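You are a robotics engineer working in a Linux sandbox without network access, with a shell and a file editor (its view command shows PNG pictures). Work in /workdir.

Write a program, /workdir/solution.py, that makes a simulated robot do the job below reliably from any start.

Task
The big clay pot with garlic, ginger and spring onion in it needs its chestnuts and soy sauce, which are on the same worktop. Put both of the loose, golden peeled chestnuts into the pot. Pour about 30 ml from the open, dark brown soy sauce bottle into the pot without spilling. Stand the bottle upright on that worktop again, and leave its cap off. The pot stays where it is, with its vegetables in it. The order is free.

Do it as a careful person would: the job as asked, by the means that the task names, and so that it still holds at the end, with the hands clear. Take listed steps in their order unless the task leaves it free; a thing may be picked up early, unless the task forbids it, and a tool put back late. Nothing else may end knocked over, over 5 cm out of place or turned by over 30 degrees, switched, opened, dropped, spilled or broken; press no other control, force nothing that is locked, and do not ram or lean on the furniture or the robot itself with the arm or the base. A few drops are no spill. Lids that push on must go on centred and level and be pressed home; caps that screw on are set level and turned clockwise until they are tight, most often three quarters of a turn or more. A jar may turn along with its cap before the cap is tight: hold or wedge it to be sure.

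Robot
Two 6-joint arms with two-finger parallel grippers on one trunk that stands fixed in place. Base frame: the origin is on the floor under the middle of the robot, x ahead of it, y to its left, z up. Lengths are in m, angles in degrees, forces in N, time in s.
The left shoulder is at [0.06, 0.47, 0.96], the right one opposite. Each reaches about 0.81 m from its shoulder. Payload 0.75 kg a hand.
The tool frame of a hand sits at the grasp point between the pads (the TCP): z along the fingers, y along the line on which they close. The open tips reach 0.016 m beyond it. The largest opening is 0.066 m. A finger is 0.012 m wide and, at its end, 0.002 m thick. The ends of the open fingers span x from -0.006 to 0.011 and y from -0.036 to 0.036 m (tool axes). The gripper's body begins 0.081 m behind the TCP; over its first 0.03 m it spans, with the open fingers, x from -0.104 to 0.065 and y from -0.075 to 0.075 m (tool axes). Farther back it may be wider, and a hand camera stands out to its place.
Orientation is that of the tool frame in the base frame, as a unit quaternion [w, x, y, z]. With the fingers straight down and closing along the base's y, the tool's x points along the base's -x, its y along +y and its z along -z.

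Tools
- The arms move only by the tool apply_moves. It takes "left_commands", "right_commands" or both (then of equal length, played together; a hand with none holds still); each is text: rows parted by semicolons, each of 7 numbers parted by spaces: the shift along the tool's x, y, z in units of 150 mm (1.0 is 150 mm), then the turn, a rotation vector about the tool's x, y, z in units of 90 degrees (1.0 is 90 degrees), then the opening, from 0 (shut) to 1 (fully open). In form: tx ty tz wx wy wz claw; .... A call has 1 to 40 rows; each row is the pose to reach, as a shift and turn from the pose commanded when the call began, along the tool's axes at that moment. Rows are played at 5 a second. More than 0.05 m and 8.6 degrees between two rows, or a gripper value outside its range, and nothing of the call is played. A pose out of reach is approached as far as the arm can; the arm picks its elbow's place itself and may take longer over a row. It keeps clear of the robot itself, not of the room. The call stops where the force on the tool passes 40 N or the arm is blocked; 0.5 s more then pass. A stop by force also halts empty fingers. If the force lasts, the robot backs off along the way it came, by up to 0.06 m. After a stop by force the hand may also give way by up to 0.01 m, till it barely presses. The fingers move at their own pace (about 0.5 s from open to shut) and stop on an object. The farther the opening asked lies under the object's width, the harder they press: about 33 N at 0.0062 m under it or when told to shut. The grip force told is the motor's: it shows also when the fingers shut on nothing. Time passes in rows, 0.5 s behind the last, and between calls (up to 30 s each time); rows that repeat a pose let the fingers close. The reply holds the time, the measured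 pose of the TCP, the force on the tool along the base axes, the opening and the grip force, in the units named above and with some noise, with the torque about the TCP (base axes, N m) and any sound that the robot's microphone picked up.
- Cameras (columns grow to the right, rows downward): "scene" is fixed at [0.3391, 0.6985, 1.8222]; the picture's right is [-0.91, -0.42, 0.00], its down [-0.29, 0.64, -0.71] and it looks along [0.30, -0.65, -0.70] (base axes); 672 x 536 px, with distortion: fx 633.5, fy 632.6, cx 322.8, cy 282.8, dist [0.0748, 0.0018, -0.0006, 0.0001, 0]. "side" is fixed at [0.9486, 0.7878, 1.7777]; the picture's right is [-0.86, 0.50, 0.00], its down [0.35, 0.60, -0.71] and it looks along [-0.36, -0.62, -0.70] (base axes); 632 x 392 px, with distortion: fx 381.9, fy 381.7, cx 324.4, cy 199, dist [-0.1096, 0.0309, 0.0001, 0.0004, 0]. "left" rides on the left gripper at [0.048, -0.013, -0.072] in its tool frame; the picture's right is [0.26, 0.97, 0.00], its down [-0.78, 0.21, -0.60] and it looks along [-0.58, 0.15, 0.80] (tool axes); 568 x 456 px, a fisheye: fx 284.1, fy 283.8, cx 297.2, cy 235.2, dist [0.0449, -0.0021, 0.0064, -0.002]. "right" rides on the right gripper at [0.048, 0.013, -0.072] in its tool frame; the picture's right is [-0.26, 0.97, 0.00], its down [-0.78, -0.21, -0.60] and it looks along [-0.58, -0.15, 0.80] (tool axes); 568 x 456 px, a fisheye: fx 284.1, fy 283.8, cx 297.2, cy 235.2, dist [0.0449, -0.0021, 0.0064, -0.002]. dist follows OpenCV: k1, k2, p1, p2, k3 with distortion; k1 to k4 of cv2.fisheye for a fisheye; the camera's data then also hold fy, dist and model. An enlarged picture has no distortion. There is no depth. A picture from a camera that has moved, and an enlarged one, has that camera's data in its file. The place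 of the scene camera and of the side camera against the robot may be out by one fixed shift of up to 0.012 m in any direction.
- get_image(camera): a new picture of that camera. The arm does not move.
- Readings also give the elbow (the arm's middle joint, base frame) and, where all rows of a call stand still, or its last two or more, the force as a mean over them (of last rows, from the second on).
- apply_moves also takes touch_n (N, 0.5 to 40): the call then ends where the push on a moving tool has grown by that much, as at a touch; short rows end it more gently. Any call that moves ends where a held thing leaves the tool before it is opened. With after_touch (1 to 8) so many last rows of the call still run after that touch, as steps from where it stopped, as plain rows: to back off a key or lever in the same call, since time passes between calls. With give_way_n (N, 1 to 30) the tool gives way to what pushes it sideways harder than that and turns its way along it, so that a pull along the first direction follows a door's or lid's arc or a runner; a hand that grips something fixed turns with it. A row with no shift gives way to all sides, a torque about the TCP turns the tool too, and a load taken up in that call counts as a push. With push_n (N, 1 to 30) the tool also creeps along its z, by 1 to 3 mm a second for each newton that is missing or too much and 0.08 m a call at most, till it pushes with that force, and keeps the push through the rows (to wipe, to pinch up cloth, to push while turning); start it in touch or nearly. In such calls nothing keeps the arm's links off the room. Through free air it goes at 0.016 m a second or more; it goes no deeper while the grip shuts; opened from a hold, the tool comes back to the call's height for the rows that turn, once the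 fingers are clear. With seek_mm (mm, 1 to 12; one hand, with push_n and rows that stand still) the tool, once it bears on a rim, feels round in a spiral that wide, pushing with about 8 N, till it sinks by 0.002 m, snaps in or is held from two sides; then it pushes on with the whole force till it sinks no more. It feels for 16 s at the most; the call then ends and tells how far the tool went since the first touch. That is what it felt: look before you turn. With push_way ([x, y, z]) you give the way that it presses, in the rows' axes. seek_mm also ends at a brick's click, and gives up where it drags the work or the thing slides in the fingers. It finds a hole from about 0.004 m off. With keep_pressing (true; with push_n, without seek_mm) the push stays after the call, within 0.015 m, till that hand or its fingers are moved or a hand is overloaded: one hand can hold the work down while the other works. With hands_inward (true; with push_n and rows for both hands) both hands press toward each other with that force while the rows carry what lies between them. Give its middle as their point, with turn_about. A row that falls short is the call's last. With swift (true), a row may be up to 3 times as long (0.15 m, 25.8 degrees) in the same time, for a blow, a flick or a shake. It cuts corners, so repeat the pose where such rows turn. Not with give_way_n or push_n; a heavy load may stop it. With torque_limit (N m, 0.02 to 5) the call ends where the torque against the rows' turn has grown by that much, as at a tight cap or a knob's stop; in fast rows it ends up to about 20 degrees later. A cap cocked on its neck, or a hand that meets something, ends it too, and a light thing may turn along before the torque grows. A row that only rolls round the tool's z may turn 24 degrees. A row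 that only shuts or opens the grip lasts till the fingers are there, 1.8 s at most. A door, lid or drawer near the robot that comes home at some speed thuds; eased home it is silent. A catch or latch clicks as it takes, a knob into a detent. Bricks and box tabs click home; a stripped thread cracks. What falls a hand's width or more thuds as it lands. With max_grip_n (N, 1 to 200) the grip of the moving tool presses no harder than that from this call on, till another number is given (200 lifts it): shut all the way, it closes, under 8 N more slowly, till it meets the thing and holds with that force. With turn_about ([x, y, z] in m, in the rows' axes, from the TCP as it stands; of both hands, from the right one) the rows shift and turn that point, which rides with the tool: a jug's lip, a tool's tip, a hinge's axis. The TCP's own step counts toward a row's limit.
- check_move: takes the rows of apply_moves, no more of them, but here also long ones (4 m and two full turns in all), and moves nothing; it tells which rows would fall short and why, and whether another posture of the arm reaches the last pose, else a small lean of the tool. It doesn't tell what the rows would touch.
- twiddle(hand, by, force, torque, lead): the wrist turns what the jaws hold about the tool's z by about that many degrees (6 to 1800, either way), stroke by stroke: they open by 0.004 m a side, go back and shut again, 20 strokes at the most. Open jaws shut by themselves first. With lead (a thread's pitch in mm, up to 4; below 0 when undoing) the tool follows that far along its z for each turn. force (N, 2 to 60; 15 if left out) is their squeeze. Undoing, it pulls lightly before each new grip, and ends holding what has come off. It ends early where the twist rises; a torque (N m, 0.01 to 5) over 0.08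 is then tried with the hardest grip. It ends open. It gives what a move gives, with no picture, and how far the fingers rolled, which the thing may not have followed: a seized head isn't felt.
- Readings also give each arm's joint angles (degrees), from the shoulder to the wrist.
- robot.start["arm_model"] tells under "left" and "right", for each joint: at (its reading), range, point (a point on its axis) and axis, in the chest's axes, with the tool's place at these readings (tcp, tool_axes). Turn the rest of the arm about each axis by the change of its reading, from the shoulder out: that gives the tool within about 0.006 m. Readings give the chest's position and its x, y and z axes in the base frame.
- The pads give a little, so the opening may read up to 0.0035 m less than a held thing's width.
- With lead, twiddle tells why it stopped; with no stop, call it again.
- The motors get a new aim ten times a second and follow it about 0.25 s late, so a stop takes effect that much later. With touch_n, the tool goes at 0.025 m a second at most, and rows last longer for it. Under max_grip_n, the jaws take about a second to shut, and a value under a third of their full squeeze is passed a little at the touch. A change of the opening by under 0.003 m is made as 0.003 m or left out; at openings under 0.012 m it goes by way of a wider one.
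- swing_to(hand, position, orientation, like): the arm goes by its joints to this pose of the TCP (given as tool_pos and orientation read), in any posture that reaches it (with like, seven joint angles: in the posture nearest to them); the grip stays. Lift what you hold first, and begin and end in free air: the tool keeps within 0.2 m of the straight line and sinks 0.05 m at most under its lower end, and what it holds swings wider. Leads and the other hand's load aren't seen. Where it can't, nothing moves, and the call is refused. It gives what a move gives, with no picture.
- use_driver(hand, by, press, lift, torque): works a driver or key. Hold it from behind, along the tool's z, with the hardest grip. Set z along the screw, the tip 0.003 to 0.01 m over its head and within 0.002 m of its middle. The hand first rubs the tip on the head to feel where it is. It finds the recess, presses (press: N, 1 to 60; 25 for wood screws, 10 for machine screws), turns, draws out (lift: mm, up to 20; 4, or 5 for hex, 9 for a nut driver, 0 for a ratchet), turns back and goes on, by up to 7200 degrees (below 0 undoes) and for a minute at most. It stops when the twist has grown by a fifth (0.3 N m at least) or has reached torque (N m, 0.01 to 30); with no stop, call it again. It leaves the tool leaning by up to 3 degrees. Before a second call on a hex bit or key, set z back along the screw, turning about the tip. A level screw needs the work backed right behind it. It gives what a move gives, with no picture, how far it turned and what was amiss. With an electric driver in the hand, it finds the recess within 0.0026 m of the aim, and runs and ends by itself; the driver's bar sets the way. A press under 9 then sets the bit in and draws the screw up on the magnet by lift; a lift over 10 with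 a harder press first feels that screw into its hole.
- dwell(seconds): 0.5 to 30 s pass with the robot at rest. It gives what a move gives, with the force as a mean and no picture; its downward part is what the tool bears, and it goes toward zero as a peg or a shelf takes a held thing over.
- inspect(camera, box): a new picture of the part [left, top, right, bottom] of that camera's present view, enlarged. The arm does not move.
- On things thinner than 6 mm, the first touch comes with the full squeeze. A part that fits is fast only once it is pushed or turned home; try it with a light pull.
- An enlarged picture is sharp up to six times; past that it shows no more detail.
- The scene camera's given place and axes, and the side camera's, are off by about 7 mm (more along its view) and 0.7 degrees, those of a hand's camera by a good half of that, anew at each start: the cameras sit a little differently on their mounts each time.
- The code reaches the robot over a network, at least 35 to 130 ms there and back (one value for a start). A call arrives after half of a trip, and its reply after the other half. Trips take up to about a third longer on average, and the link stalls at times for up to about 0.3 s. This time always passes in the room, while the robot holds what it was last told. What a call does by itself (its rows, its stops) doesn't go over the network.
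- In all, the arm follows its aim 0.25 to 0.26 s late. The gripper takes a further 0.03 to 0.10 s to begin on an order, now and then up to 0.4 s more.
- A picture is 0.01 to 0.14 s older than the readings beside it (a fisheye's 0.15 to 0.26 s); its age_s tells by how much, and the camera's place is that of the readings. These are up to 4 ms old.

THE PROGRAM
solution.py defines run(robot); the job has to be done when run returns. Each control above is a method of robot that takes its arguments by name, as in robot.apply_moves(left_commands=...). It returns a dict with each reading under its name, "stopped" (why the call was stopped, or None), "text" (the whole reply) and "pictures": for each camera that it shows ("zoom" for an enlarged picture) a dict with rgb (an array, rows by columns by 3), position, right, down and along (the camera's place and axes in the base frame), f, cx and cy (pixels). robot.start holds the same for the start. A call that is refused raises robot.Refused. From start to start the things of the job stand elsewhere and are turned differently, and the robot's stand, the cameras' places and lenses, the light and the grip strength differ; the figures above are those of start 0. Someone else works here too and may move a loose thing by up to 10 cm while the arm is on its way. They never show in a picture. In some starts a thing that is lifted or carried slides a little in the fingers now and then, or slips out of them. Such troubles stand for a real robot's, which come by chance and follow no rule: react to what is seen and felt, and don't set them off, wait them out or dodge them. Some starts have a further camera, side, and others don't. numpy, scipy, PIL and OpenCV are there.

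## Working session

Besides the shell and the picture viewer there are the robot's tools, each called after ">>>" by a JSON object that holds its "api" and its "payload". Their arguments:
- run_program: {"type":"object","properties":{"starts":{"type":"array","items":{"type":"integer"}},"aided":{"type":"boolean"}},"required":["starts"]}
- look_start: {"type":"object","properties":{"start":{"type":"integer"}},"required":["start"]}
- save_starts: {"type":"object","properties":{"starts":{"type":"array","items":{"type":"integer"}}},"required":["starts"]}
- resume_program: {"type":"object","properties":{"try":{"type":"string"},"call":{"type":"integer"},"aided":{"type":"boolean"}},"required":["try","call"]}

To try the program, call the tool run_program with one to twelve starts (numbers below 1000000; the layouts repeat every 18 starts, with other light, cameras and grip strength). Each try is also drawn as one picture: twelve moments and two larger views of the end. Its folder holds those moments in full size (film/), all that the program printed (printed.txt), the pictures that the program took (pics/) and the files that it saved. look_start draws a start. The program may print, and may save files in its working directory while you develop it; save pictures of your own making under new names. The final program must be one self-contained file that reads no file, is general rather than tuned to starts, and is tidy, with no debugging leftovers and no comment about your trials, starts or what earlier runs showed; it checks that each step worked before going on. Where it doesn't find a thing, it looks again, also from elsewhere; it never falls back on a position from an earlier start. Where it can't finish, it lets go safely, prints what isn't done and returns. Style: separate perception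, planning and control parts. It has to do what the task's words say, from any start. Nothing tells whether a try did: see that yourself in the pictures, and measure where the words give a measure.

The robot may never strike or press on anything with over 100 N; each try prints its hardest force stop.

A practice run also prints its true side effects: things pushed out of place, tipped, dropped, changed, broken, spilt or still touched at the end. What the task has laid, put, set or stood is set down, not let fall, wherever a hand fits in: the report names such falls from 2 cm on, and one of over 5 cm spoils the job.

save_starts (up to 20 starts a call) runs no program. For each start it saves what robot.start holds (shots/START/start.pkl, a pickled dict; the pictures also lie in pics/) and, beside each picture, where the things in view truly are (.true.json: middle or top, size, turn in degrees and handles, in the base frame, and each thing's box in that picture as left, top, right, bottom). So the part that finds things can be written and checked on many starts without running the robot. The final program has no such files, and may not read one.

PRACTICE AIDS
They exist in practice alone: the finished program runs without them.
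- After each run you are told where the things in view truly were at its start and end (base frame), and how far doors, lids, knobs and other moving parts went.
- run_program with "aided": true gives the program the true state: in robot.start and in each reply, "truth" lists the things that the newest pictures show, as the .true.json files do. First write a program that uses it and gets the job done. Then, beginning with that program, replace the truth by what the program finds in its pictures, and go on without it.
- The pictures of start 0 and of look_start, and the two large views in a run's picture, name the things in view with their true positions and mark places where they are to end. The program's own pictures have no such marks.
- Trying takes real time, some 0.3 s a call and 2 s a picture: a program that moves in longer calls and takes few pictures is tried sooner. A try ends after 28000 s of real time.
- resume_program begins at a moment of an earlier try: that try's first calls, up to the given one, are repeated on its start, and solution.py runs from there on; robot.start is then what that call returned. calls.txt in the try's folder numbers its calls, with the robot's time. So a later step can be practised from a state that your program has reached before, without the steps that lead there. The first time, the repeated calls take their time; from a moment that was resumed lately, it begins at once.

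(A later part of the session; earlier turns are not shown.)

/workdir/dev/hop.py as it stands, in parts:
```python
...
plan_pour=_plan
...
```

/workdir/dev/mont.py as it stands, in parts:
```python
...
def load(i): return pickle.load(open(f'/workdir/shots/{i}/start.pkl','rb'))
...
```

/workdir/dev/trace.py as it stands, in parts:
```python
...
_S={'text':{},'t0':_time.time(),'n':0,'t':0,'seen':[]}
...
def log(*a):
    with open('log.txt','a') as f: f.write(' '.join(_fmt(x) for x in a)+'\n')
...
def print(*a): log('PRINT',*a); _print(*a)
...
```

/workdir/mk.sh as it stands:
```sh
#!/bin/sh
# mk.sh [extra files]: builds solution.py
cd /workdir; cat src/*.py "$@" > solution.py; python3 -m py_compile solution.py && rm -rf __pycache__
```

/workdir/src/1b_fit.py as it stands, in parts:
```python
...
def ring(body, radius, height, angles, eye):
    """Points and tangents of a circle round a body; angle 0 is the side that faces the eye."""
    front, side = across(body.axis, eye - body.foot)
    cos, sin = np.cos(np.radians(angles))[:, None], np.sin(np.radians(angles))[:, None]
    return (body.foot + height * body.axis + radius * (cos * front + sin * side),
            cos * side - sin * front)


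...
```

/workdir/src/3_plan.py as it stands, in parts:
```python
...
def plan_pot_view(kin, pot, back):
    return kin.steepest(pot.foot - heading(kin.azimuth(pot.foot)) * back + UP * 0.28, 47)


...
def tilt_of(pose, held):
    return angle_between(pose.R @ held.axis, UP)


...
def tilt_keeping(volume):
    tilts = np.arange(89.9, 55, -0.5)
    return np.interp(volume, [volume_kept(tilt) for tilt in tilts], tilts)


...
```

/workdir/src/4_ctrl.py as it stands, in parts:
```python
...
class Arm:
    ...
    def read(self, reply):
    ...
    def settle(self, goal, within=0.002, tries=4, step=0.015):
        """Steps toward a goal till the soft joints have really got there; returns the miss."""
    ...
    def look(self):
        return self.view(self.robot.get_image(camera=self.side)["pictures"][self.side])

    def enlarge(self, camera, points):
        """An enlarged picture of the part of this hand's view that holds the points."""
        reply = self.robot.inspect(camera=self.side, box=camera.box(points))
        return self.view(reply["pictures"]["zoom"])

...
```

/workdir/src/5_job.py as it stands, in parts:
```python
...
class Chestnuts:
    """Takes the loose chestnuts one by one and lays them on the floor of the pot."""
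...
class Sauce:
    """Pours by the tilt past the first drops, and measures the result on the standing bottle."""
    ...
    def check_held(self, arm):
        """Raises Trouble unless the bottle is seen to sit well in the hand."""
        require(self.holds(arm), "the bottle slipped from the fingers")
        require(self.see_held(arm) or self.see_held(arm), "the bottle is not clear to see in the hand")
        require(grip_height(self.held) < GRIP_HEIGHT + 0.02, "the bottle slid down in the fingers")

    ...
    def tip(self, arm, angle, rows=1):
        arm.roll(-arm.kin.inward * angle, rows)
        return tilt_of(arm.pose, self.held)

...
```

>>> {"api": "run_program", "payload": {"starts": [133,126,127,128,123,117,151,114], "aided": true}}

```text
start 133: the program ran to its end; ended at 206 s after 163 calls; force stops 0; side effects: spring onion on the floor; picture: runs/022_start133/film.png
truly, at the start (base frame, m): peeled chestnut middle [0.6, 0.302, 0.921], turned 155.0 degrees; clay pot middle [0.62, 0.02, 0.965], turned 180.0 degrees; peeled chestnut middle [0.52, 0.289, 0.921], turned 154.0 degrees; soy sauce bottle middle [0.537, -0.219, 1.004], turned -74.0 degrees; sink unit worktop top [0.808, 0.033, 0.91], turned -90.0 degrees; rear left burner knob middle [0.413, -0.521, 0.866], turned to 0.0 degrees (shut 0.0, open 270.0); front left burner knob middle [0.413, -0.404, 0.866], turned to 0.0 degrees (shut 0.0, open 270.0); oven dial middle [0.413, -0.658, 0.866], turned to 0.0 degrees (shut 0.0, open 270.0); medium burner cap middle [0.598, -0.428, 0.918], turned -180.0 degrees; spring onion piece middle [0.557, 0.017, 0.926], turned -113.0 degrees; ginger slice middle [0.57, 0.051, 0.924], turned 180.0 degrees; garlic clove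 middle [0.576, 0.076, 0.926], turned 111.0 degrees; spring onion piece middle [0.568, 0.028, 0.927], turned -107.0 degrees
truly, at the end (base frame, m): peeled chestnut middle [0.6, 0.302, 0.921], turned 155.0 degrees; clay pot middle [0.62, 0.02, 0.965], turned 180.0 degrees; peeled chestnut middle [0.52, 0.289, 0.921], turned 154.0 degrees; soy sauce bottle middle [0.54, -0.218, 1.004], turned -74.0 degrees; sink unit worktop top [0.808, 0.033, 0.91], turned -90.0 degrees; spring onion piece middle [0.572, 0.082, 0.926], turned 35.0 degrees; ginger slice middle [0.567, 0.045, 0.929], turned 94.0 degrees; garlic clove middle [0.583, 0.062, 0.925], turned -64.0 degrees; spring onion piece middle [0.575, 0.01, 0.938], turned -27.0 degrees; spring onion piece middle [0.569, 0.016, 0.93], turned -125.0 degrees; spring onion piece middle [0.548, 0.009, 0.926], turned -81.0 degrees; spring onion piece middle [0.564, 0.008, 0.925], turned 90.0 degrees; spring onion piece middle [0.603, 0.06, 0.925], turned 140.0 degrees; spring onion piece middle [0.588, 0.03, 0.924], turned -134.0 degrees; medium burner cap middle [0.598, -0.428, 0.918], turned -180.0 degrees; ginger slice middle [0.584, -0.005, 0.93], turned -121.0 degrees
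truly, parts that move: rear left burner knob turns from 0 (shut) to 270 (open) degrees: 0 at the start, 0 to 0 on the way, 0 at the end; front left burner knob turns from 0 (shut) to 270 (open) degrees: 0 at the start, 0 to 0 on the way, 0 at the end; oven dial turns from 0 (shut) to 270 (open) degrees: 0 at the start, 0 to 0 on the way, 0 at the end
about 28 ml of sauce poured
Done.

start 126: the program ran to its end; ended at 207 s after 161 calls; force stops 0; side effects: none; picture: runs/022_start126/film.png
truly, at the start (base frame, m): peeled chestnut middle [0.57, 0.232, 0.921], turned 56.0 degrees; clay pot middle [0.62, -0.08, 0.965], turned 180.0 degrees; peeled chestnut middle [0.637, 0.15, 0.921], turned 43.0 degrees; soy sauce bottle middle [0.661, -0.32, 1.004], turned -67.0 degrees; sink unit worktop top [0.808, -0.067, 0.91], turned -90.0 degrees; spring onion piece middle [0.557, -0.083, 0.926], turned -113.0 degrees; spring onion piece middle [0.568, -0.072, 0.927], turned -107.0 degrees; ginger slice middle [0.57, -0.049, 0.924], turned 180.0 degrees; spring onion piece middle [0.585, -0.063, 0.928], turned 61.0 degrees; garlic clove middle [0.576, -0.025, 0.926], turned 111.0 degrees
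truly, at the end (base frame, m): peeled chestnut middle [0.57, 0.232, 0.921], turned 56.0 degrees; clay pot middle [0.62, -0.08, 0.965], turned 180.0 degrees; peeled chestnut middle [0.637, 0.15, 0.921], turned 43.0 degrees; soy sauce bottle middle [0.662, -0.32, 1.004], turned -68.0 degrees; sink unit worktop top [0.808, -0.067, 0.91], turned -90.0 degrees; lid middle [0.75, -0.32, 0.918], turned 180.0 degrees; spring onion piece middle [0.582, -0.013, 0.932], turned 31.0 degrees; garlic clove middle [0.579, -0.031, 0.925], turned -129.0 degrees; ginger slice middle [0.602, -0.005, 0.928], turned 176.0 degrees; garlic clove middle [0.635, -0.154, 0.929], turned -141.0 degrees; spring onion piece middle [0.624, -0.018, 0.933], turned 127.0 degrees; medium burner cap middle [0.598, -0.528, 0.918], turned 180.0 degrees; spring onion piece middle [0.611, -0.028, 0.929], turned 86.0 degrees; left burner grate middle [0.703, -0.516, 0.926], turned 180.0 degrees; ginger slice middle [0.541, -0.102, 0.929], turned 89.0 degrees; spring onion piece middle [0.572, -0.131, 0.927], turned -25.0 degrees
truly, parts that move: front left burner knob turns from 0 (shut) to 270 (open) degrees: 0 at the start, 0 to 0 on the way, 0 at the end; kettle switch turns from 0 (shut) to 14 (open) degrees: 0 at the start, 0 to 0 on the way, 0 at the end; kettle lid turns from 0 (shut) to 82 (open) degrees: -0 at the start, -0 to -0 on the way, -0 at the end
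about 44 ml of sauce poured
Done.

start 127: the program ran to its end; ended at 255 s after 183 calls; force stops 0; side effects: none; picture: runs/022_start127/film.png
truly, at the start (base frame, m): peeled chestnut middle [0.634, 0.285, 0.921], turned 86.0 degrees; clay pot middle [0.629, 0.032, 0.965], turned 170.0 degrees; peeled chestnut middle [0.571, 0.323, 0.921], turned -150.0 degrees; soy sauce bottle middle [0.533, -0.24, 1.004], turned 81.0 degrees; sink unit worktop top [0.808, 0.033, 0.91], turned -90.0 degrees; rear left burner knob middle [0.413, -0.521, 0.866], turned to 0.0 degrees (shut 0.0, open 270.0); front left burner knob middle [0.413, -0.404, 0.866], turned to 0.0 degrees (shut 0.0, open 270.0); oven dial middle [0.413, -0.658, 0.866], turned to 0.0 degrees (shut 0.0, open 270.0); medium burner cap middle [0.598, -0.428, 0.918], turned -180.0 degrees
truly, at the end (base frame, m): peeled chestnut middle [0.634, 0.285, 0.921], turned 86.0 degrees; clay pot middle [0.629, 0.032, 0.965], turned 170.0 degrees; peeled chestnut middle [0.571, 0.323, 0.921], turned -150.0 degrees; soy sauce bottle middle [0.541, -0.235, 1.004], turned 81.0 degrees; sink unit worktop top [0.808, 0.033, 0.91], turned -90.0 degrees; garlic clove middle [0.58, 0.088, 0.925], turned -98.0 degrees; spring onion piece middle [0.563, 0.026, 0.929], turned -30.0 degrees; ginger slice middle [0.589, 0.06, 0.927], turned -63.0 degrees; spring onion piece middle [0.57, 0.043, 0.924], turned -102.0 degrees; spring onion piece middle [0.618, 0.089, 0.928], turned 20.0 degrees; ginger slice middle [0.628, 0.11, 0.928], turned 145.0 degrees; spring onion piece middle [0.604, 0.04, 0.926], turned 34.0 degrees; spring onion piece middle [0.637, 0.078, 0.924], turned -142.0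 degrees; medium burner cap middle [0.598, -0.428, 0.918], turned -180.0 degrees; spring onion piece middle [0.646, 0.069, 0.928], turned 53.0 degrees; spring onion piece middle [0.629, 0.042, 0.924], turned 27.0 degrees
truly, parts that move: rear left burner knob turns from 0 (shut) to 270 (open) degrees: 0 at the start, 0 to 0 on the way, 0 at the end; front left burner knob turns from 0 (shut) to 270 (open) degrees: 0 at the start, 0 to 0 on the way, 0 at the end; oven dial turns from 0 (shut) to 270 (open) degrees: 0 at the start, 0 to 0 on the way, 0 at the end
sauce: the bottle is not where the hand is going
about 66 ml of sauce poured
Done.

start 128: the program ran to its end; ended at 173 s after 147 calls; force stops 0; side effects: none; picture: runs/022_start128/film.png
truly, at the start (base frame, m): peeled chestnut middle [0.613, 0.232, 0.921], turned 166.0 degrees; clay pot middle [0.636, -0.081, 0.965], turned -6.0 degrees; peeled chestnut middle [0.611, 0.18, 0.921], turned 98.0 degrees; soy sauce bottle middle [0.617, -0.33, 1.004], turned -175.0 degrees; sink unit worktop top [0.808, -0.067, 0.91], turned -90.0 degrees; garlic clove middle [0.548, -0.093, 0.934], turned -74.0 degrees; garlic clove middle [0.556, -0.051, 0.936], turned -149.0 degrees; garlic clove middle [0.572, -0.102, 0.929], turned 0.0 degrees; garlic clove middle [0.575, -0.129, 0.931], turned 165.0 degrees; spring onion piece middle [0.567, -0.078, 0.93], turned 153.0 degrees; ginger slice middle [0.571, -0.071, 0.924], turned -7.0 degrees; ginger slice middle [0.571, -0.02, 0.933], turned -22.0 degrees; garlic clove middle [0.588, -0.054, 0.93], turned -77.0 degrees
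truly, at the end (base frame, m): peeled chestnut middle [0.613, 0.232, 0.921], turned 166.0 degrees; clay pot middle [0.636, -0.081, 0.965], turned -6.0 degrees; peeled chestnut middle [0.611, 0.18, 0.921], turned 98.0 degrees; soy sauce bottle middle [0.619, -0.329, 1.004], turned 175.0 degrees; sink unit worktop top [0.808, -0.067, 0.91], turned -90.0 degrees; lid middle [0.75, -0.32, 0.918], turned -180.0 degrees; medium burner cap middle [0.598, -0.528, 0.918], turned -180.0 degrees; left burner grate middle [0.703, -0.516, 0.926], turned 180.0 degrees; garlic clove middle [0.628, -0.15, 0.926], turned -44.0 degrees; garlic clove middle [0.583, -0.13, 0.93], turned 27.0 degrees; spring onion piece middle [0.687, -0.138, 0.929], turned 46.0 degrees; ginger slice middle [0.661, -0.129, 0.923], turned 143.0 degrees; spring onion piece middle [0.616, -0.111, 0.929], turned 75.0 degrees; garlic clove middle [0.586, -0.104, 0.929], turned 9.0 degrees; front left burner knob middle [0.413, -0.504, 0.866], turned to 0.0 degrees (shut 0.0, open 270.0); garlic clove middle [0.56, -0.103, 0.93], turned -73.0 degrees
truly, parts that move: front left burner knob turns from 0 (shut) to 270 (open) degrees: 0 at the start, 0 to 0 on the way, 0 at the end; kettle switch turns from 0 (shut) to 14 (open) degrees: 0 at the start, 0 to 0 on the way, 0 at the end
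about 30 ml of sauce poured
Done.

start 123: the program ran to its end; ended at 201 s after 168 calls; force stops 0; side effects: none; picture: runs/022_start123/film.png
truly, at the start (base frame, m): peeled chestnut middle [0.615, 0.276, 0.921], turned 9.0 degrees; clay pot middle [0.62, -0.03, 0.965], turned 180.0 degrees; peeled chestnut middle [0.515, 0.207, 0.921], turned -125.0 degrees; soy sauce bottle middle [0.527, -0.268, 1.004], turned 137.0 degrees; sink unit worktop top [0.808, -0.017, 0.91], turned -90.0 degrees; front left burner knob middle [0.413, -0.454, 0.866], turned to 0.0 degrees (shut 0.0, open 270.0); rear left burner knob middle [0.413, -0.571, 0.866], turned to 0.0 degrees (shut 0.0, open 270.0); medium burner cap middle [0.598, -0.478, 0.918], turned -180.0 degrees; oven dial middle [0.413, -0.708, 0.866], turned to 0.0 degrees (shut 0.0, open 270.0)
truly, at the end (base frame, m): peeled chestnut middle [0.615, 0.276, 0.921], turned 9.0 degrees; clay pot middle [0.62, -0.03, 0.965], turned 180.0 degrees; peeled chestnut middle [0.515, 0.207, 0.921], turned -125.0 degrees; soy sauce bottle middle [0.53, -0.269, 1.004], turned 135.0 degrees; sink unit worktop top [0.808, -0.017, 0.91], turned -90.0 degrees; spring onion piece middle [0.564, 0.023, 0.926], turned -128.0 degrees; ginger slice middle [0.601, 0.042, 0.927], turned 178.0 degrees; spring onion piece middle [0.601, 0.016, 0.929], turned -46.0 degrees; garlic clove middle [0.564, -0.017, 0.924], turned 15.0 degrees; spring onion piece middle [0.61, 0.021, 0.93], turned -43.0 degrees; ginger slice middle [0.548, -0.049, 0.929], turned 125.0 degrees; spring onion piece middle [0.566, -0.036, 0.925], turned -33.0 degrees; spring onion piece middle [0.561, -0.059, 0.924], turned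 120.0 degrees; spring onion piece middle [0.639, 0.027, 0.925], turned 22.0 degrees; medium burner cap middle [0.598, -0.478, 0.918], turned -180.0 degrees; spring onion piece middle [0.618, -0.037, 0.933], turned 150.0 degrees
truly, parts that move: front left burner knob turns from 0 (shut) to 270 (open) degrees: 0 at the start, 0 to 0 on the way, 0 at the end; rear left burner knob turns from 0 (shut) to 270 (open) degrees: 0 at the start, 0 to 0 on the way, 0 at the end; oven dial turns from 0 (shut) to 270 (open) degrees: 0 at the start, 0 to 0 on the way, 0 at the end
about 44 ml of sauce poured
Done.

start 117: the program ran to its end; ended at 188 s after 153 calls; force stops 0; side effects: spring onion on the floor; picture: runs/022_start117/film.png
truly, at the start (base frame, m): peeled chestnut middle [0.563, 0.282, 0.921], turned 140.0 degrees; clay pot middle [0.62, 0.02, 0.965], turned 180.0 degrees; peeled chestnut middle [0.636, 0.303, 0.921], turned -25.0 degrees; soy sauce bottle middle [0.627, -0.248, 1.004], turned 7.0 degrees; sink unit worktop top [0.808, 0.033, 0.91], turned -90.0 degrees; rear left burner knob middle [0.413, -0.521, 0.866], turned to 0.0 degrees (shut 0.0, open 270.0); front left burner knob middle [0.413, -0.404, 0.866], turned to 0.0 degrees (shut 0.0, open 270.0); oven dial middle [0.413, -0.658, 0.866], turned to 0.0 degrees (shut 0.0, open 270.0); medium burner cap middle [0.598, -0.428, 0.918], turned -180.0 degrees; spring onion piece middle [0.557, 0.017, 0.926], turned -113.0 degrees; ginger slice middle [0.57, 0.051, 0.924], turned 180.0 degrees; garlic clove middle [0.576, 0.076, 0.926], turned 111.0 degrees; spring onion piece middle [0.568, 0.028, 0.927], turned -107.0 degrees; spring onion piece middle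 [0.585, 0.037, 0.928], turned 61.0 degrees; ginger slice middle [0.607, 0.109, 0.935], turned 169.0 degrees; spring onion piece middle [0.607, 0.09, 0.931], turned 5.0 degrees
truly, at the end (base frame, m): peeled chestnut middle [0.563, 0.282, 0.921], turned 140.0 degrees; clay pot middle [0.62, 0.02, 0.965], turned 180.0 degrees; peeled chestnut middle [0.636, 0.303, 0.921], turned -25.0 degrees; soy sauce bottle middle [0.628, -0.247, 1.004], turned 6.0 degrees; sink unit worktop top [0.808, 0.033, 0.91], turned -90.0 degrees; medium burner cap middle [0.598, -0.428, 0.918], turned -180.0 degrees; garlic clove middle [0.582, 0.075, 0.926], turned 44.0 degrees; spring onion piece middle [0.709, -0.073, 0.991], turned 41.0 degrees; spring onion piece middle [0.567, 0.033, 0.929], turned 118.0 degrees; spring onion piece middle [0.604, 0.084, 0.93], turned 47.0 degrees; ginger slice middle [0.572, 0.047, 0.924], turned -133.0 degrees; spring onion piece middle [0.539, 0.014, 0.926], turned -86.0 degrees; ginger slice middle [0.608, 0.093, 0.927], turned 151.0 degrees; left burner grate middle [0.703, -0.416, 0.926], turned 180.0 degrees; lid middle [0.75, -0.22, 0.918], turned -180.0 degrees; spring onion piece middle [0.557, 0.008, 0.928], turned -68.0 degrees
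truly, parts that move: rear left burner knob turns from 0 (shut) to 270 (open) degrees: 0 at the start, 0 to 0 on the way, 0 at the end; front left burner knob turns from 0 (shut) to 270 (open) degrees: 0 at the start, 0 to 0 on the way, 0 at the end; oven dial turns from 0 (shut) to 270 (open) degrees: 0 at the start, 0 to 0 on the way, 0 at the end; kettle switch turns from 0 (shut) to 14 (open) degrees: 0 at the start, 0 to 0 on the way, 0 at the end
about 47 ml of sauce poured
Done.

start 151: the program ran to its end; ended at 190 s after 160 calls; force stops 0; side effects: none; picture: runs/022_start151/film.png
truly, at the start (base frame, m): peeled chestnut middle [0.6, 0.302, 0.921], turned 155.0 degrees; clay pot middle [0.62, 0.02, 0.965], turned 180.0 degrees; peeled chestnut middle [0.52, 0.289, 0.921], turned 154.0 degrees; soy sauce bottle middle [0.537, -0.219, 1.004], turned -74.0 degrees; sink unit worktop top [0.808, 0.033, 0.91], turned -90.0 degrees; rear left burner knob middle [0.413, -0.521, 0.866], turned to 0.0 degrees (shut 0.0, open 270.0); front left burner knob middle [0.413, -0.404, 0.866], turned to 0.0 degrees (shut 0.0, open 270.0); oven dial middle [0.413, -0.658, 0.866], turned to 0.0 degrees (shut 0.0, open 270.0); medium burner cap middle [0.598, -0.428, 0.918], turned -180.0 degrees; garlic clove middle [0.576, 0.076, 0.926], turned 111.0 degrees; ginger slice middle [0.57, 0.051, 0.924], turned 180.0 degrees; ginger slice middle [0.607, 0.109, 0.935], turned 169.0 degrees; spring onion piece middle [0.557, 0.017, 0.926], turned -113.0 degrees; spring onion piece middle [0.568, 0.028, 0.927], turned -107.0 degrees; spring onion piece middle [0.607, 0.09, 0.931], turned 5.0 degrees; spring onion piece middle [0.585, 0.037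, 0.928], turned 61.0 degrees
truly, at the end (base frame, m): peeled chestnut middle [0.6, 0.302, 0.921], turned 155.0 degrees; clay pot middle [0.62, 0.02, 0.965], turned 180.0 degrees; peeled chestnut middle [0.52, 0.289, 0.921], turned 154.0 degrees; soy sauce bottle middle [0.54, -0.217, 1.004], turned -73.0 degrees; sink unit worktop top [0.808, 0.033, 0.91], turned -90.0 degrees; garlic clove middle [0.569, 0.076, 0.926], turned 157.0 degrees; ginger slice middle [0.603, 0.095, 0.928], turned 156.0 degrees; spring onion piece middle [0.555, 0.028, 0.927], turned -95.0 degrees; spring onion piece middle [0.602, 0.078, 0.929], turned 48.0 degrees; ginger slice middle [0.579, 0.041, 0.927], turned 168.0 degrees; spring onion piece middle [0.561, 0.027, 0.924], turned -105.0 degrees; spring onion piece middle [0.613, 0.066, 0.926], turned -123.0 degrees; spring onion piece middle [0.598, 0.03, 0.928], turned -150.0 degrees; medium burner cap middle [0.598, -0.428, 0.918], turned -180.0 degrees; spring onion piece middle [0.626, 0.07, 0.925], turned 65.0 degrees; spring onion piece middle [0.62, 0.031, 0.924], turned 30.0 degrees
truly, parts that move: rear left burner knob turns from 0 (shut) to 270 (open) degrees: 0 at the start, 0 to 0 on the way, 0 at the end; front left burner knob turns from 0 (shut) to 270 (open) degrees: 0 at the start, 0 to 0 on the way, 0 at the end; oven dial turns from 0 (shut) to 270 (open) degrees: 0 at the start, 0 to 0 on the way, 0 at the end
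about 21 ml of sauce poured
Done.

start 114: the program ran to its end; ended at 218 s after 169 calls; force stops 0; side effects: none; picture: runs/022_start114/film.png
truly, at the start (base frame, m): peeled chestnut middle [0.542, 0.3, 0.921], turned -16.0 degrees; clay pot middle [0.62, 0.02, 0.965], turned 180.0 degrees; peeled chestnut middle [0.651, 0.276, 0.921], turned 65.0 degrees; soy sauce bottle middle [0.522, -0.208, 1.004], turned -3.0 degrees; sink unit worktop top [0.808, 0.033, 0.91], turned -90.0 degrees; rear left burner knob middle [0.413, -0.521, 0.866], turned to 0.0 degrees (shut 0.0, open 270.0); front left burner knob middle [0.413, -0.404, 0.866], turned to 0.0 degrees (shut 0.0, open 270.0); oven dial middle [0.413, -0.658, 0.866], turned to 0.0 degrees (shut 0.0, open 270.0); medium burner cap middle [0.598, -0.428, 0.918], turned -180.0 degrees; garlic clove middle [0.576, 0.076, 0.926], turned 111.0 degrees; ginger slice middle [0.57, 0.051, 0.924], turned 180.0 degrees; spring onion piece middle [0.557, 0.017, 0.926], turned -113.0 degrees; ginger slice middle [0.607, 0.109, 0.935], turned 169.0 degrees; spring onion piece middle [0.568, 0.028, 0.927], turned -107.0 degrees; spring onion piece middle [0.607, 0.09, 0.931], turned 5.0 degrees; spring onion piece middle [0.585, 0.037, 0.928], turned 61.0 degrees
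truly, at the end (base frame, m): peeled chestnut middle [0.542, 0.3, 0.921], turned -16.0 degrees; clay pot middle [0.62, 0.02, 0.965], turned 180.0 degrees; peeled chestnut middle [0.651, 0.276, 0.921], turned 65.0 degrees; soy sauce bottle middle [0.523, -0.207, 1.004], turned -9.0 degrees; sink unit worktop top [0.808, 0.033, 0.91], turned -90.0 degrees; garlic clove middle [0.573, 0.071, 0.927], turned 54.0 degrees; spring onion piece middle [0.586, 0.081, 0.929], turned 95.0 degrees; spring onion piece middle [0.569, 0.052, 0.928], turned 163.0 degrees; ginger slice middle [0.608, 0.094, 0.927], turned 160.0 degrees; spring onion piece middle [0.606, 0.084, 0.931], turned -98.0 degrees; ginger slice middle [0.569, 0.036, 0.923], turned 41.0 degrees; spring onion piece middle [0.553, 0.01, 0.925], turned -151.0 degrees; spring onion piece middle [0.621, 0.059, 0.928], turned 43.0 degrees; ginger slice middle [0.567, -0.009, 0.929], turned -33.0 degrees; spring onion piece middle [0.613, 0.035, 0.924], turned 29.0 degrees; spring onion piece middle [0.598, 0.006, 0.925], turned 36.0 degrees
truly, parts that move: rear left burner knob turns from 0 (shut) to 270 (open) degrees: 0 at the start, 0 to 0 on the way, 0 at the end; front left burner knob turns from 0 (shut) to 270 (open) degrees: 0 at the start, 0 to 0 on the way, 0 at the end; oven dial turns from 0 (shut) to 270 (open) degrees: 0 at the start, 0 to 0 on the way, 0 at the end; kettle switch turns from 0 (shut) to 14 (open) degrees: 0 at the start, 0 to 0 on the way, 0 at the end
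about 33 ml of sauce poured
Done.
```

```bash
cd /workdir; cat > dev/h3.py <<'E'
import pickle,sys,glob,re,numpy as np
from scipy.optimize import linear_sum_assignment as lsa
for d in sorted(sum([glob.glob('/workdir/runs/'+a+'*') for a in sys.argv[1:]],[])):
    try: r=pickle.load(open(d+'/hop.pkl','rb'))
    except Exception: continue
    txt=open(d+'/log.txt').read(); V=float(re.findall(r'about (\d+) ml',txt)[0]); thud=[float(x) for x in re.findall(r'SOUND (\S+)',txt)]
    top=max(float(w.split()[1]) for t,w,_ in r['rows'] if w[:3]=='tip')
    prev=None; vol=0; act={}; 
    for t,w,things in r['rows']:
        if w[:3]=='tip': vol=max(vol,round(V-13.6*(top-float(w.split()[1]))))
        v=[(nme,np.array(c)) for nme,c,_ in things if nme[:3] in ('gar','gin','spr')]
        a=act.setdefault(vol,'')
        if prev and v:
            C=np.array([[np.linalg.norm(a[1]-b[1])+(a[0]!=b[0]) for b in prev] for a in v]); i,j=lsa(C); mv=C[i,j]; m=mv[mv<1].sum()*1000
            act[vol]+=('T' if t in thud else '.' if m<5 else str(min(9,int(m//20))))
        prev=v or prev
    print(d[14:],'V',V,'top',top,' '.join('%d:%s'%kv for kv in act.items()))
E
python3 dev/h3.py 022; grep -E "PRINT|sauce_level|== " runs/022_start127/log.txt | cut -c1-150
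```

```text
022_start114 V 33.0 top 4.27 0:........................ 3:............. 12:............. 16:........... 22:.0..560110. 27:............. 33:..06........00........
022_start117 V 47.0 top 4.15 0:....... 1:..... 3:..... 14:......0 23:............... 32:.233110.... 34:0.T........ 36:........... 47:......................
022_start123 V 44.0 top 4.29 0:.... 2:..... 4:..... 5:.. 14:........... 15:.. 16:.. 26:00..0001.0. 28:..0.00..... 36:............. 39:...44..1... 44:......................
022_start126 V 44.0 top 4.06 0:.... 1:....... 3:..... 6:..... 10:..... 22:..4..000000.. 27:..0........ 33:0...00.01..T. 40:............. 44:.....00...............
022_start127 V 66.0 top 4.51 9:.. 14:..... 16:..... 27:....... 29:00... 33:00010000... 39:..000330000 40:0. 48:...011....... 56:............... 66:......................
022_start128 V 30.0 top 3.92 0:................ 5:..0..5..... 7:..14.0..... 14:......20..... 22:1.0..0....... 30:0010...02204850130....
022_start133 V 28.0 top 4.22 0:........................ 1:.......2..... 4:.2......... 13:2........2. 15:........... 22:0.........1T1 28:000.0........301T.....
022_start151 V 21.0 top 3.97 0:..................................... 6:........... 7:.. 14:2.......... 19:2..2....... 21:............11210.....
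== survey right 22 wall 1
== gauge right Body([ 0.5399 -0.2348  0.9051] ax [0. 0.]) wall 19
    sauce_level 0.0838 
    sauce_level 0.0838 
== serve right Body([ 0.5384 -0.2474  0.908 ] ax [0. 0.]) wall 37
== grasp right Body([ 0.5384 -0.2474  0.908 ] ax [0. 0.]) wall 48
PRINT sauce: the bottle is not where the hand is going
== survey right 22 wall 77
== gauge right Body([ 0.54   -0.2355  0.9044] ax [0. 0.]) wall 90
    sauce_level 0.0836 
    sauce_level 0.084 
== serve right Body([ 0.5387 -0.2493  0.9072] ax [0. 0.]) wall 105
== grasp right Body([ 0.5387 -0.2493  0.9072] ax [0. 0.]) wall 111
== lift right (Body([ 0.54   -0.2519  0.9074] ax [0. 0.]), Pose([ 0.5441 -0.2514  0.9867] y24 p15), Pose([ 0.547  -0.2497  0.9938] y24 p13), 0, 15) wa
== stand right (Body([ 0.54   -0.2519  0.9074] ax [0. 0.]), Pose([ 0.5441 -0.2514  0.9867] y24 p15), Pose([ 0.547  -0.2497  0.9938] y24 p13), 0, 15) w
== gauge right Body([ 0.54   -0.2519  0.9074] ax [0. 0.]) wall 1550
    sauce_level 0.0522 
    sauce_level 0.0524 
PRINT about 66 ml of sauce poured
PRINT Done.
```

```bash
cd /workdir && for d in runs/0{09,1,2}*; do [ -f $d/log.txt ] && echo "$(basename $d) $(grep -c -E 'heard' $d/log.txt) $(grep -h -E 'about|Not done' $d/printed.txt | head -1 | cut -c1-40)"; done | awk '{printf "%s | ",$0} END{print ""}'; grep -E "refind_bottle|PRINT|level|get_image|== " runs/022_start127/log.txt | sed -n 12,32p | cut -c1-200
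```

```text
011_start20 0  | 011_start21 0  | 011_start23 0  | 011_start26 0  | 011_start29 0  | 011_start32 0  | 011_start34 0  | 011_start35 0  | 011_start36 0  | 012_start4 0 Not done: only about 0 ml of sauce poure | 013_start0 0 about 36 ml of sauce poured | 014_start110 0 Not done: the bottle is not stood back i | 014_start111 1 about 28 ml of sauce poured | 014_start122 1 Not done: only about 20 ml of sauce pour | 014_start124 1 about 36 ml of sauce poured | 015_start109 0  | 015_start111 0  | 015_start114 0  | 015_start115 0  | 015_start117 0  | 015_start118 0  | 015_start120 0  | 015_start123 0  | 016_start109 0 about 44 ml of sauce poured | 016_start111 0 about 27 ml of sauce poured | 017_start114 0 about 30 ml of sauce poured | 017_start117 1 about 21 ml of sauce poured | 017_start120 0 about 28 ml of sauce poured | 017_start123 0 about 18 ml of sauce poured | 018_start111 0 about 30 ml of sauce poured | 018_start114 0 about 35 ml of sauce poured | 018_start117 0 about 48 ml of sauce poured | 018_start123 0 about 28 ml of sauce poured | 019_start126 1 about 31 ml of sauce poured | 019_start127 0 about 35 ml of sauce poured | 019_start128 0 about 27 ml of sauce poured | 019_start133 1 about 32 ml of sauce poured | 020_start133 0  | 020_start151 0  | 020_start169 0  | 020_start187 0  | 021_start133 1  | 021_start151 0  | 021_start169 0  | 021_start187 0  | 022_start114 0 about 33 ml of sauce poured | 022_start117 1 about 47 ml of sauce poured | 022_start123 0 about 44 ml of sauce poured | 022_start126 2 about 44 ml of sauce poured | 022_start127 0 about 66 ml of sauce poured | 022_start128 0 about 30 ml of sauce poured | 022_start133 4 about 28 ml of sauce poured | 022_start151 0 about 21 ml of sauce poured | 
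 #11 get_image right
    refind_bottle (Body([ 0.5368 -0.2472  0.9076] ax [ 0.2 -0. ]), 0.7604) (1.1s)
    level right Body([ 0.5384 -0.2474  0.908 ] ax [0. 0.]) tilt [-2.  -1.3  0. ] in tool [ -1.3   1.1 166.3]
    sauce_level 0.0838 
== serve right Body([ 0.5384 -0.2474  0.908 ] ax [0. 0.]) wall 37
 #14 get_image left
    level left Body([0.6194 0.0157 0.9057] ax [0. 0.]) tilt [-2.3  1.3  0. ] in tool [-26.7  -6.4 274.5]
 #16 get_image left
    level left Body([0.6209 0.0172 0.9067] ax [0. 0.]) tilt [-2.8  1.3 -0. ] in tool [-15.9   1.7 278.2]
== grasp right Body([ 0.5384 -0.2474  0.908 ] ax [0. 0.]) wall 48
 #18 get_image right
    refind_bottle (Body([ 0.5502 -0.2463  0.8971] ax [2.7 2.3]), 0.6182) (1.2s)
    level right Body([ 0.5635 -0.2349  0.9122] ax [0. 0.]) tilt [ 0.4 -4.  -0.1] in tool [-35.2  -2.6 124.9]
 #22 get_image right
    refind_bottle (Body([ 0.555  -0.2489  0.9236] ax [-1.9  0.1]), 0.5899) (1.3s)
    level right Body([ 0.5509 -0.2486  0.916 ] ax [0. 0.]) tilt [ 0.5 -2.1 -0.1] in tool [-29.   -7.9  62.7]
 #25 get_image right
    refind_bottle (Body([ 0.552  -0.2469  0.9069] ax [-3.4 -1.5]), 0.5448) (1.0s)
    level right Body([ 0.5432 -0.2508  0.8918] ax [0. 0.]) tilt [-1.   1.3 -0.1] in tool [ 1.8  1.5 42. ]
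 #27 get_image right
    refind_bottle (Body([ 0.5388 -0.254   0.893 ] ax [1.  0.8]), 0.4711) 
```

```bash
cd /workdir && cat > dev/hop3.py <<'E'

import pickle
plan_stream_view=lambda kin,pot: plan_pot_view(kin,pot,.2)
def _pour(self, arm, watcher):
    R=arm.robot._r; rec=dict(v=0,rows=[],filled=self.filled); _S['rec']=rec
    brim = tilt_keeping(self.filled)
    arm.settle(plan_pour(arm.kin, self.held, arm.pot, 55, 0.22), 0.02, 1)
    goal = plan_pour(arm.kin, self.held, arm.pot, brim - 10, 0.18)
    arm.settle(goal, 0.006, 3, step=0.01); self.check_held(arm); wide=watcher.look(); box=ring(watcher.pot,.13,.05,np.arange(0,360,10),wide.position)[0]; watcher.enlarge(wide,box)
    def note(r,what):
        [log('SOUND',r.get('t'),l) for l in r['text'].split('\n') if 'heard' in l]
        rec['rows'].append((r.get('t'),what,[(t['name'],t['centre'],t.get('tilt')) for t in r.get('truth',[]) if t['name'][:3] in('gar','gin','spr','cla','soy')]))
    def wait(n):
        for _ in range(n): note(R.check_move(right_commands='0 0 0 0 0 0 0'),'w')
    tilt=self.tip(arm,brim+1-tilt_of(arm.pose,self.held),rows=10); note(arm.reply,'tip %.2f'%(tilt-brim))
    while tilt<brim+3.2:
        before=tilt; tilt=self.tip(arm,.5); note(arm.reply,'tip %.2f'%(tilt-brim)); wait(25)
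    wait(25); self.tip(arm,-8); note(arm.reply,'back'); wait(220); note(R.dwell(seconds=.5),'end'); watcher.enlarge(wide,box)
    pickle.dump(rec,open('hop.pkl','wb'))
    raise KeyboardInterrupt
Sauce.pour=_pour
Sauce.stand=lambda *a:None
Chestnuts.do=lambda s:[]
_run2=run
def run(robot):
    try: _run2(robot)
    except KeyboardInterrupt: pass
E
./mk.sh dev/trace.py dev/hop3.py; python3 - <<'E'
import cv2,numpy as np
a=[cv2.imread('/workdir/runs/022_start127/pics/%03d_right.png'%n) for n in (18,22,25,27)]
print([x is None for x in a])
if all(x is not None for x in a): cv2.imwrite('/workdir/dev/v.png',np.hstack([x[::-1,::-1][:,60:520] for x in a]))
E
ls runs/022_start127/pics | head -30 | tr '\n' ' '
```

```text
[True, True, True, True]
000_left.json 000_left.png 000_right.json 000_right.png 000_scene.json 000_scene.png 000_side.json 000_side.png 002_right.json 002_right.png 004_right.json 004_right.png 007_right.json 007_right.png 009_right.json 009_right.png 010_zoom.json 010_zoom.png 013_right.json 013_right.png 014_zoom.json 014_zoom.png 017_left.json 017_left.png 019_left.json 019_left.png 021_right.json 021_right.png 026_right.json 026_right.png [ WARN:0@0.028] global loadsave.cpp:275 findDecoder imread_('/workdir/runs/022_start127/pics/018_right.png'): can't open/read file: check file path/integrity
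[ WARN:0@0.028] global loadsave.cpp:275 findDecoder imread_('/workdir/runs/022_start127/pics/022_right.png'): can't open/read file: check file path/integrity
[ WARN:0@0.028] global loadsave.cpp:275 findDecoder imread_('/workdir/runs/022_start127/pics/025_right.png'): can't open/read file: check file path/integrity
[ WARN:0@0.028] global loadsave.cpp:275 findDecoder imread_('/workdir/runs/022_start127/pics/027_right.png'): can't open/read file: check file path/integrity
```

>>> {"api": "run_program", "payload": {"starts": [133,126,117,123], "aided": true}}

```text
start 133: the program ran to its end; ended at 102 s after 468 calls; force stops 0; side effects: soy sauce tipped; soy sauce is still touched; picture: runs/023_start133/film.png
truly, at the start (base frame, m): peeled chestnut middle [0.6, 0.302, 0.921], turned 155.0 degrees; clay pot middle [0.62, 0.02, 0.965], turned 180.0 degrees; peeled chestnut middle [0.52, 0.289, 0.921], turned 154.0 degrees; soy sauce bottle middle [0.537, -0.219, 1.004], turned -74.0 degrees; sink unit worktop top [0.808, 0.033, 0.91], turned -90.0 degrees; rear left burner knob middle [0.413, -0.521, 0.866], turned to 0.0 degrees (shut 0.0, open 270.0); front left burner knob middle [0.413, -0.404, 0.866], turned to 0.0 degrees (shut 0.0, open 270.0); oven dial middle [0.413, -0.658, 0.866], turned to 0.0 degrees (shut 0.0, open 270.0); medium burner cap middle [0.598, -0.428, 0.918], turned -180.0 degrees; spring onion piece middle [0.557, 0.017, 0.926], turned -113.0 degrees; ginger slice middle [0.57, 0.051, 0.924], turned 180.0 degrees; garlic clove middle [0.576, 0.076, 0.926], turned 111.0 degrees; spring onion piece middle [0.568, 0.028, 0.927], turned -107.0 degrees
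truly, at the end (base frame, m): peeled chestnut middle [0.6, 0.302, 0.921], turned 155.0 degrees; clay pot middle [0.62, 0.02, 0.965], turned 180.0 degrees; peeled chestnut middle [0.52, 0.289, 0.921], turned 154.0 degrees; soy sauce bottle middle [0.638, -0.107, 1.083], turned -36.0 degrees; sink unit worktop top [0.808, 0.033, 0.91], turned -90.0 degrees; garlic clove middle [0.636, -0.046, 0.929], turned 159.0 degrees; ginger slice middle [0.685, -0.037, 0.929], turned 176.0 degrees; ginger slice middle [0.69, -0.033, 0.932], turned 163.0 degrees; garlic clove middle [0.659, -0.026, 0.93], turned 24.0 degrees; ginger slice middle [0.604, -0.024, 0.923], turned -50.0 degrees; spring onion piece middle [0.679, -0.003, 0.936], turned 92.0 degrees; garlic clove middle [0.668, -0.001, 0.93], turned 113.0 degrees; spring onion piece middle [0.647, -0.002, 0.925], turned 61.0 degrees; garlic clove middle [0.701, -0.001, 0.935], turned 37.0 degrees; spring onion piece middle [0.605, 0.0, 0.925], turned 10.0 degrees; spring onion piece middle [0.682, 0.023, 0.929], turned -17.0 degrees
truly, parts that move: rear left burner knob turns from 0 (shut) to 270 (open) degrees: 0 at the start, 0 to 0 on the way, 0 at the end; front left burner knob turns from 0 (shut) to 270 (open) degrees: 0 at the start, 0 to 0 on the way, 0 at the end; oven dial turns from 0 (shut) to 270 (open) degrees: 0 at the start, 0 to 0 on the way, 0 at the end

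start 126: the program ran to its end; ended at 94 s after 469 calls; force stops 0; side effects: soy sauce tipped; soy sauce is still touched; picture: runs/023_start126/film.png
truly, at the start (base frame, m): peeled chestnut middle [0.57, 0.232, 0.921], turned 56.0 degrees; clay pot middle [0.62, -0.08, 0.965], turned 180.0 degrees; peeled chestnut middle [0.637, 0.15, 0.921], turned 43.0 degrees; soy sauce bottle middle [0.661, -0.32, 1.004], turned -67.0 degrees; sink unit worktop top [0.808, -0.067, 0.91], turned -90.0 degrees; spring onion piece middle [0.557, -0.083, 0.926], turned -113.0 degrees; spring onion piece middle [0.568, -0.072, 0.927], turned -107.0 degrees; ginger slice middle [0.57, -0.049, 0.924], turned 180.0 degrees; spring onion piece middle [0.585, -0.063, 0.928], turned 61.0 degrees; garlic clove middle [0.576, -0.025, 0.926], turned 111.0 degrees
truly, at the end (base frame, m): peeled chestnut middle [0.57, 0.232, 0.921], turned 56.0 degrees; clay pot middle [0.62, -0.08, 0.965], turned 180.0 degrees; peeled chestnut middle [0.637, 0.15, 0.921], turned 43.0 degrees; soy sauce bottle middle [0.632, -0.218, 1.086], turned -3.0 degrees; sink unit worktop top [0.808, -0.067, 0.91], turned -90.0 degrees; garlic clove middle [0.653, -0.154, 0.93], turned -157.0 degrees; spring onion piece middle [0.616, -0.14, 0.935], turned 5.0 degrees; spring onion piece middle [0.673, -0.134, 0.935], turned 20.0 degrees; ginger slice middle [0.617, -0.14, 0.928], turned 160.0 degrees; ginger slice middle [0.686, -0.138, 0.929], turned 175.0 degrees; ginger slice middle [0.689, -0.134, 0.932], turned 161.0 degrees; garlic clove middle [0.658, -0.127, 0.93], turned 23.0 degrees; spring onion piece middle [0.633, -0.104, 0.929], turned 41.0 degrees; garlic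 clove middle [0.668, -0.102, 0.93], turned 112.0 degrees; spring onion piece middle [0.648, -0.101, 0.925], turned 59.0 degrees; garlic clove middle [0.701, -0.101, 0.935], turned 39.0 degrees
truly, parts that move: front left burner knob turns from 0 (shut) to 270 (open) degrees: 0 at the start, 0 to 0 on the way, 0 at the end; kettle switch turns from 0 (shut) to 14 (open) degrees: 0 at the start, 0 to 0 on the way, 0 at the end; kettle lid turns from 0 (shut) to 82 (open) degrees: -0 at the start, -0 to -0 on the way, -0 at the end

start 117: the program ran to its end; ended at 127 s after 442 calls; force stops 0; side effects: soy sauce tipped; soy sauce is still touched; picture: runs/023_start117/film.png
truly, at the start (base frame, m): peeled chestnut middle [0.563, 0.282, 0.921], turned 140.0 degrees; clay pot middle [0.62, 0.02, 0.965], turned 180.0 degrees; peeled chestnut middle [0.636, 0.303, 0.921], turned -25.0 degrees; soy sauce bottle middle [0.627, -0.248, 1.004], turned 7.0 degrees; sink unit worktop top [0.808, 0.033, 0.91], turned -90.0 degrees; rear left burner knob middle [0.413, -0.521, 0.866], turned to 0.0 degrees (shut 0.0, open 270.0); front left burner knob middle [0.413, -0.404, 0.866], turned to 0.0 degrees (shut 0.0, open 270.0); oven dial middle [0.413, -0.658, 0.866], turned to 0.0 degrees (shut 0.0, open 270.0); medium burner cap middle [0.598, -0.428, 0.918], turned -180.0 degrees; spring onion piece middle [0.557, 0.017, 0.926], turned -113.0 degrees; ginger slice middle [0.57, 0.051, 0.924], turned 180.0 degrees; garlic clove middle [0.576, 0.076, 0.926], turned 111.0 degrees; spring onion piece middle [0.568, 0.028, 0.927], turned -107.0 degrees; spring onion piece middle [0.585, 0.037, 0.928], turned 61.0 degrees; ginger slice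 middle [0.607, 0.109, 0.935], turned 169.0 degrees; spring onion piece middle [0.607, 0.09, 0.931], turned 5.0 degrees
truly, at the end (base frame, m): peeled chestnut middle [0.563, 0.282, 0.921], turned 140.0 degrees; clay pot middle [0.62, 0.02, 0.965], turned 180.0 degrees; peeled chestnut middle [0.636, 0.303, 0.921], turned -25.0 degrees; soy sauce bottle middle [0.638, -0.097, 1.088], turned 23.0 degrees; sink unit worktop top [0.808, 0.033, 0.91], turned -90.0 degrees; garlic clove middle [0.663, -0.053, 0.932], turned 152.0 degrees; ginger slice middle [0.625, -0.043, 0.928], turned 167.0 degrees; ginger slice middle [0.691, -0.033, 0.932], turned 164.0 degrees; ginger slice middle [0.687, -0.037, 0.929], turned 176.0 degrees; garlic clove middle [0.66, -0.027, 0.93], turned 26.0 degrees; garlic clove middle [0.668, -0.002, 0.93], turned 113.0 degrees; garlic clove middle [0.702, -0.002, 0.936], turned 35.0 degrees; spring onion piece middle [0.65, 0.0, 0.925], turned 62.0 degrees; spring onion piece middle [0.608, -0.001, 0.925], turned 16.0 degrees; spring onion piece middle [0.644, 0.027, 0.931], turned 73.0 degrees; spring onion piece middle [0.688, 0.024, 0.929], turned -20.0 degrees
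truly, parts that move: rear left burner knob turns from 0 (shut) to 270 (open) degrees: 0 at the start, 0 to 0 on the way, 0 at the end; front left burner knob turns from 0 (shut) to 270 (open) degrees: 0 at the start, 0 to 0 on the way, 0 at the end; oven dial turns from 0 (shut) to 270 (open) degrees: 0 at the start, 0 to 0 on the way, 0 at the end; kettle switch turns from 0 (shut) to 14 (open) degrees: 0 at the start, 0 to 0 on the way, 0 at the end

start 123: the program ran to its end; ended at 118 s after 444 calls; force stops 0; side effects: soy sauce tipped; soy sauce is still touched; picture: runs/023_start123/film.png
truly, at the start (base frame, m): peeled chestnut middle [0.615, 0.276, 0.921], turned 9.0 degrees; clay pot middle [0.62, -0.03, 0.965], turned 180.0 degrees; peeled chestnut middle [0.515, 0.207, 0.921], turned -125.0 degrees; soy sauce bottle middle [0.527, -0.268, 1.004], turned 137.0 degrees; sink unit worktop top [0.808, -0.017, 0.91], turned -90.0 degrees; front left burner knob middle [0.413, -0.454, 0.866], turned to 0.0 degrees (shut 0.0, open 270.0); rear left burner knob middle [0.413, -0.571, 0.866], turned to 0.0 degrees (shut 0.0, open 270.0); medium burner cap middle [0.598, -0.478, 0.918], turned -180.0 degrees; oven dial middle [0.413, -0.708, 0.866], turned to 0.0 degrees (shut 0.0, open 270.0)
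truly, at the end (base frame, m): peeled chestnut middle [0.615, 0.276, 0.921], turned 9.0 degrees; clay pot middle [0.62, -0.03, 0.965], turned 180.0 degrees; peeled chestnut middle [0.515, 0.207, 0.921], turned -125.0 degrees; soy sauce bottle middle [0.64, -0.147, 1.09], turned -170.0 degrees; sink unit worktop top [0.808, -0.017, 0.91], turned -90.0 degrees; garlic clove middle [0.631, -0.089, 0.928], turned 116.0 degrees; ginger slice middle [0.69, -0.083, 0.932], turned 162.0 degrees; ginger slice middle [0.685, -0.087, 0.928], turned 176.0 degrees; spring onion piece middle [0.662, -0.062, 0.936], turned -52.0 degrees; garlic clove middle [0.659, -0.076, 0.93], turned 23.0 degrees; spring onion piece middle [0.702, -0.07, 0.937], turned 53.0 degrees; spring onion piece middle [0.684, -0.058, 0.935], turned 93.0 degrees; garlic clove middle [0.668, -0.051, 0.93], turned 117.0 degrees; spring onion piece middle [0.65, -0.049, 0.925], turned 60.0 degrees; garlic clove middle [0.701, -0.046, 0.933], turned 50.0 degrees; spring onion piece middle [0.608, -0.052, 0.925], turned 19.0 degrees
truly, parts that move: front left burner knob turns from 0 (shut) to 270 (open) degrees: 0 at the start, 0 to 0 on the way, 0 at the end; rear left burner knob turns from 0 (shut) to 270 (open) degrees: 0 at the start, 0 to 0 on the way, 0 at the end; oven dial turns from 0 (shut) to 270 (open) degrees: 0 at the start, 0 to 0 on the way, 0 at the end
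```

```bash
cd /workdir; grep SOUND runs/023*/log.txt; cat > dev/h4.py <<'E'
import pickle,sys,glob,re,numpy as np
for d in sorted(sum([glob.glob('/workdir/runs/'+a+'*') for a in sys.argv[1:]],[])):
    try: r=pickle.load(open(d+'/hop.pkl','rb'))
    except Exception: continue
    rows=r['rows']; idx=[i for i,x in enumerate(rows) if x[0]]; b=[i for i,x in enumerate(rows) if x[1]=='back'][0]
    dt=(rows[-1][0]-1-rows[b][0])/(len(rows)-1-b); print(d[14:],'dt %.3f'%dt,[(x[1],x[0]) for x in rows if x[0]][-4:])
    t=0; out=[]
    for tt,w,things in rows:
        t=tt or t+dt
        pot=np.array([c for n,c,_ in things if n[:3]=='cla'][0])*[1,1,0]+[0,0,.91]
        hi=[(n[:3],*((np.array(c)-pot)*1000)) for n,c,_ in things if n[:3] in('gar','gin','spr') and c[2]>.955]
        if hi: out.append('%.2f '%t+' '.join('%s(%.0f,%.0f,%.0f)'%h for h in hi))
    print('   '+' | '.join(out))
E
python3 dev/h4.py 023
```

```text
023_start117 dt 0.124 [('tip 2.72', 87.6), ('tip 3.50', 91.6), ('back', 98.7), ('end', 127.2)]
   
023_start123 dt 0.108 [('tip 2.40', 83.5), ('tip 3.35', 86.9), ('back', 93.1), ('end', 118.0)]
   81.51 spr(27,12,47) | 81.62 gin(9,-75,47) | 89.50 spr(121,-27,72) | 91.33 spr(35,-8,48)
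023_start126 dt 0.044 [('tip 2.88', 78.2), ('tip 3.21', 80.3), ('back', 83.4), ('end', 94.1)]
   84.59 spr(23,0,51) | 84.63 spr(34,-17,59) | 84.67 spr(46,-35,54)
023_start133 dt 0.067 [('tip 2.99', 79.3), ('tip 3.75', 81.8), ('back', 86.0), ('end', 101.8)]
   87.21 gin(-3,-60,105) | 87.27 gin(-7,-56,134) | 87.34 gin(-14,-52,125) | 87.41 gin(-17,-48,80) | 88.68 spr(30,15,47) | 88.75 gin(-19,-43,92) spr(54,-10,55) | 88.81 gin(-23,-42,88) | 89.95 spr(-71,-12,60) | 90.02 spr(-62,-13,63)
```

```bash
cd /workdir && python3 - <<'E'
import glob,cv2,numpy as np
ims=[]
for d in '014_start111 014_start122 014_start124 017_start117 022_start126 022_start133 022_start117 019_start126'.split():
    a=cv2.imread('/workdir/runs/'+d+'/film.png'); x=a[600:1000,70:570].copy(); f=sorted(glob.glob('/workdir/runs/'+d+'/film/*'))[-1]; x=cv2.imread(f)[60:400,80:560]
    cv2.putText(x,d,(5,15),0,.5,(0,255,255)); ims.append(x)
cv2.imwrite('/workdir/dev/v.png',np.vstack([np.hstack(ims[:4]),np.hstack(ims[4:])]))
E
```

```text
(no output)
```

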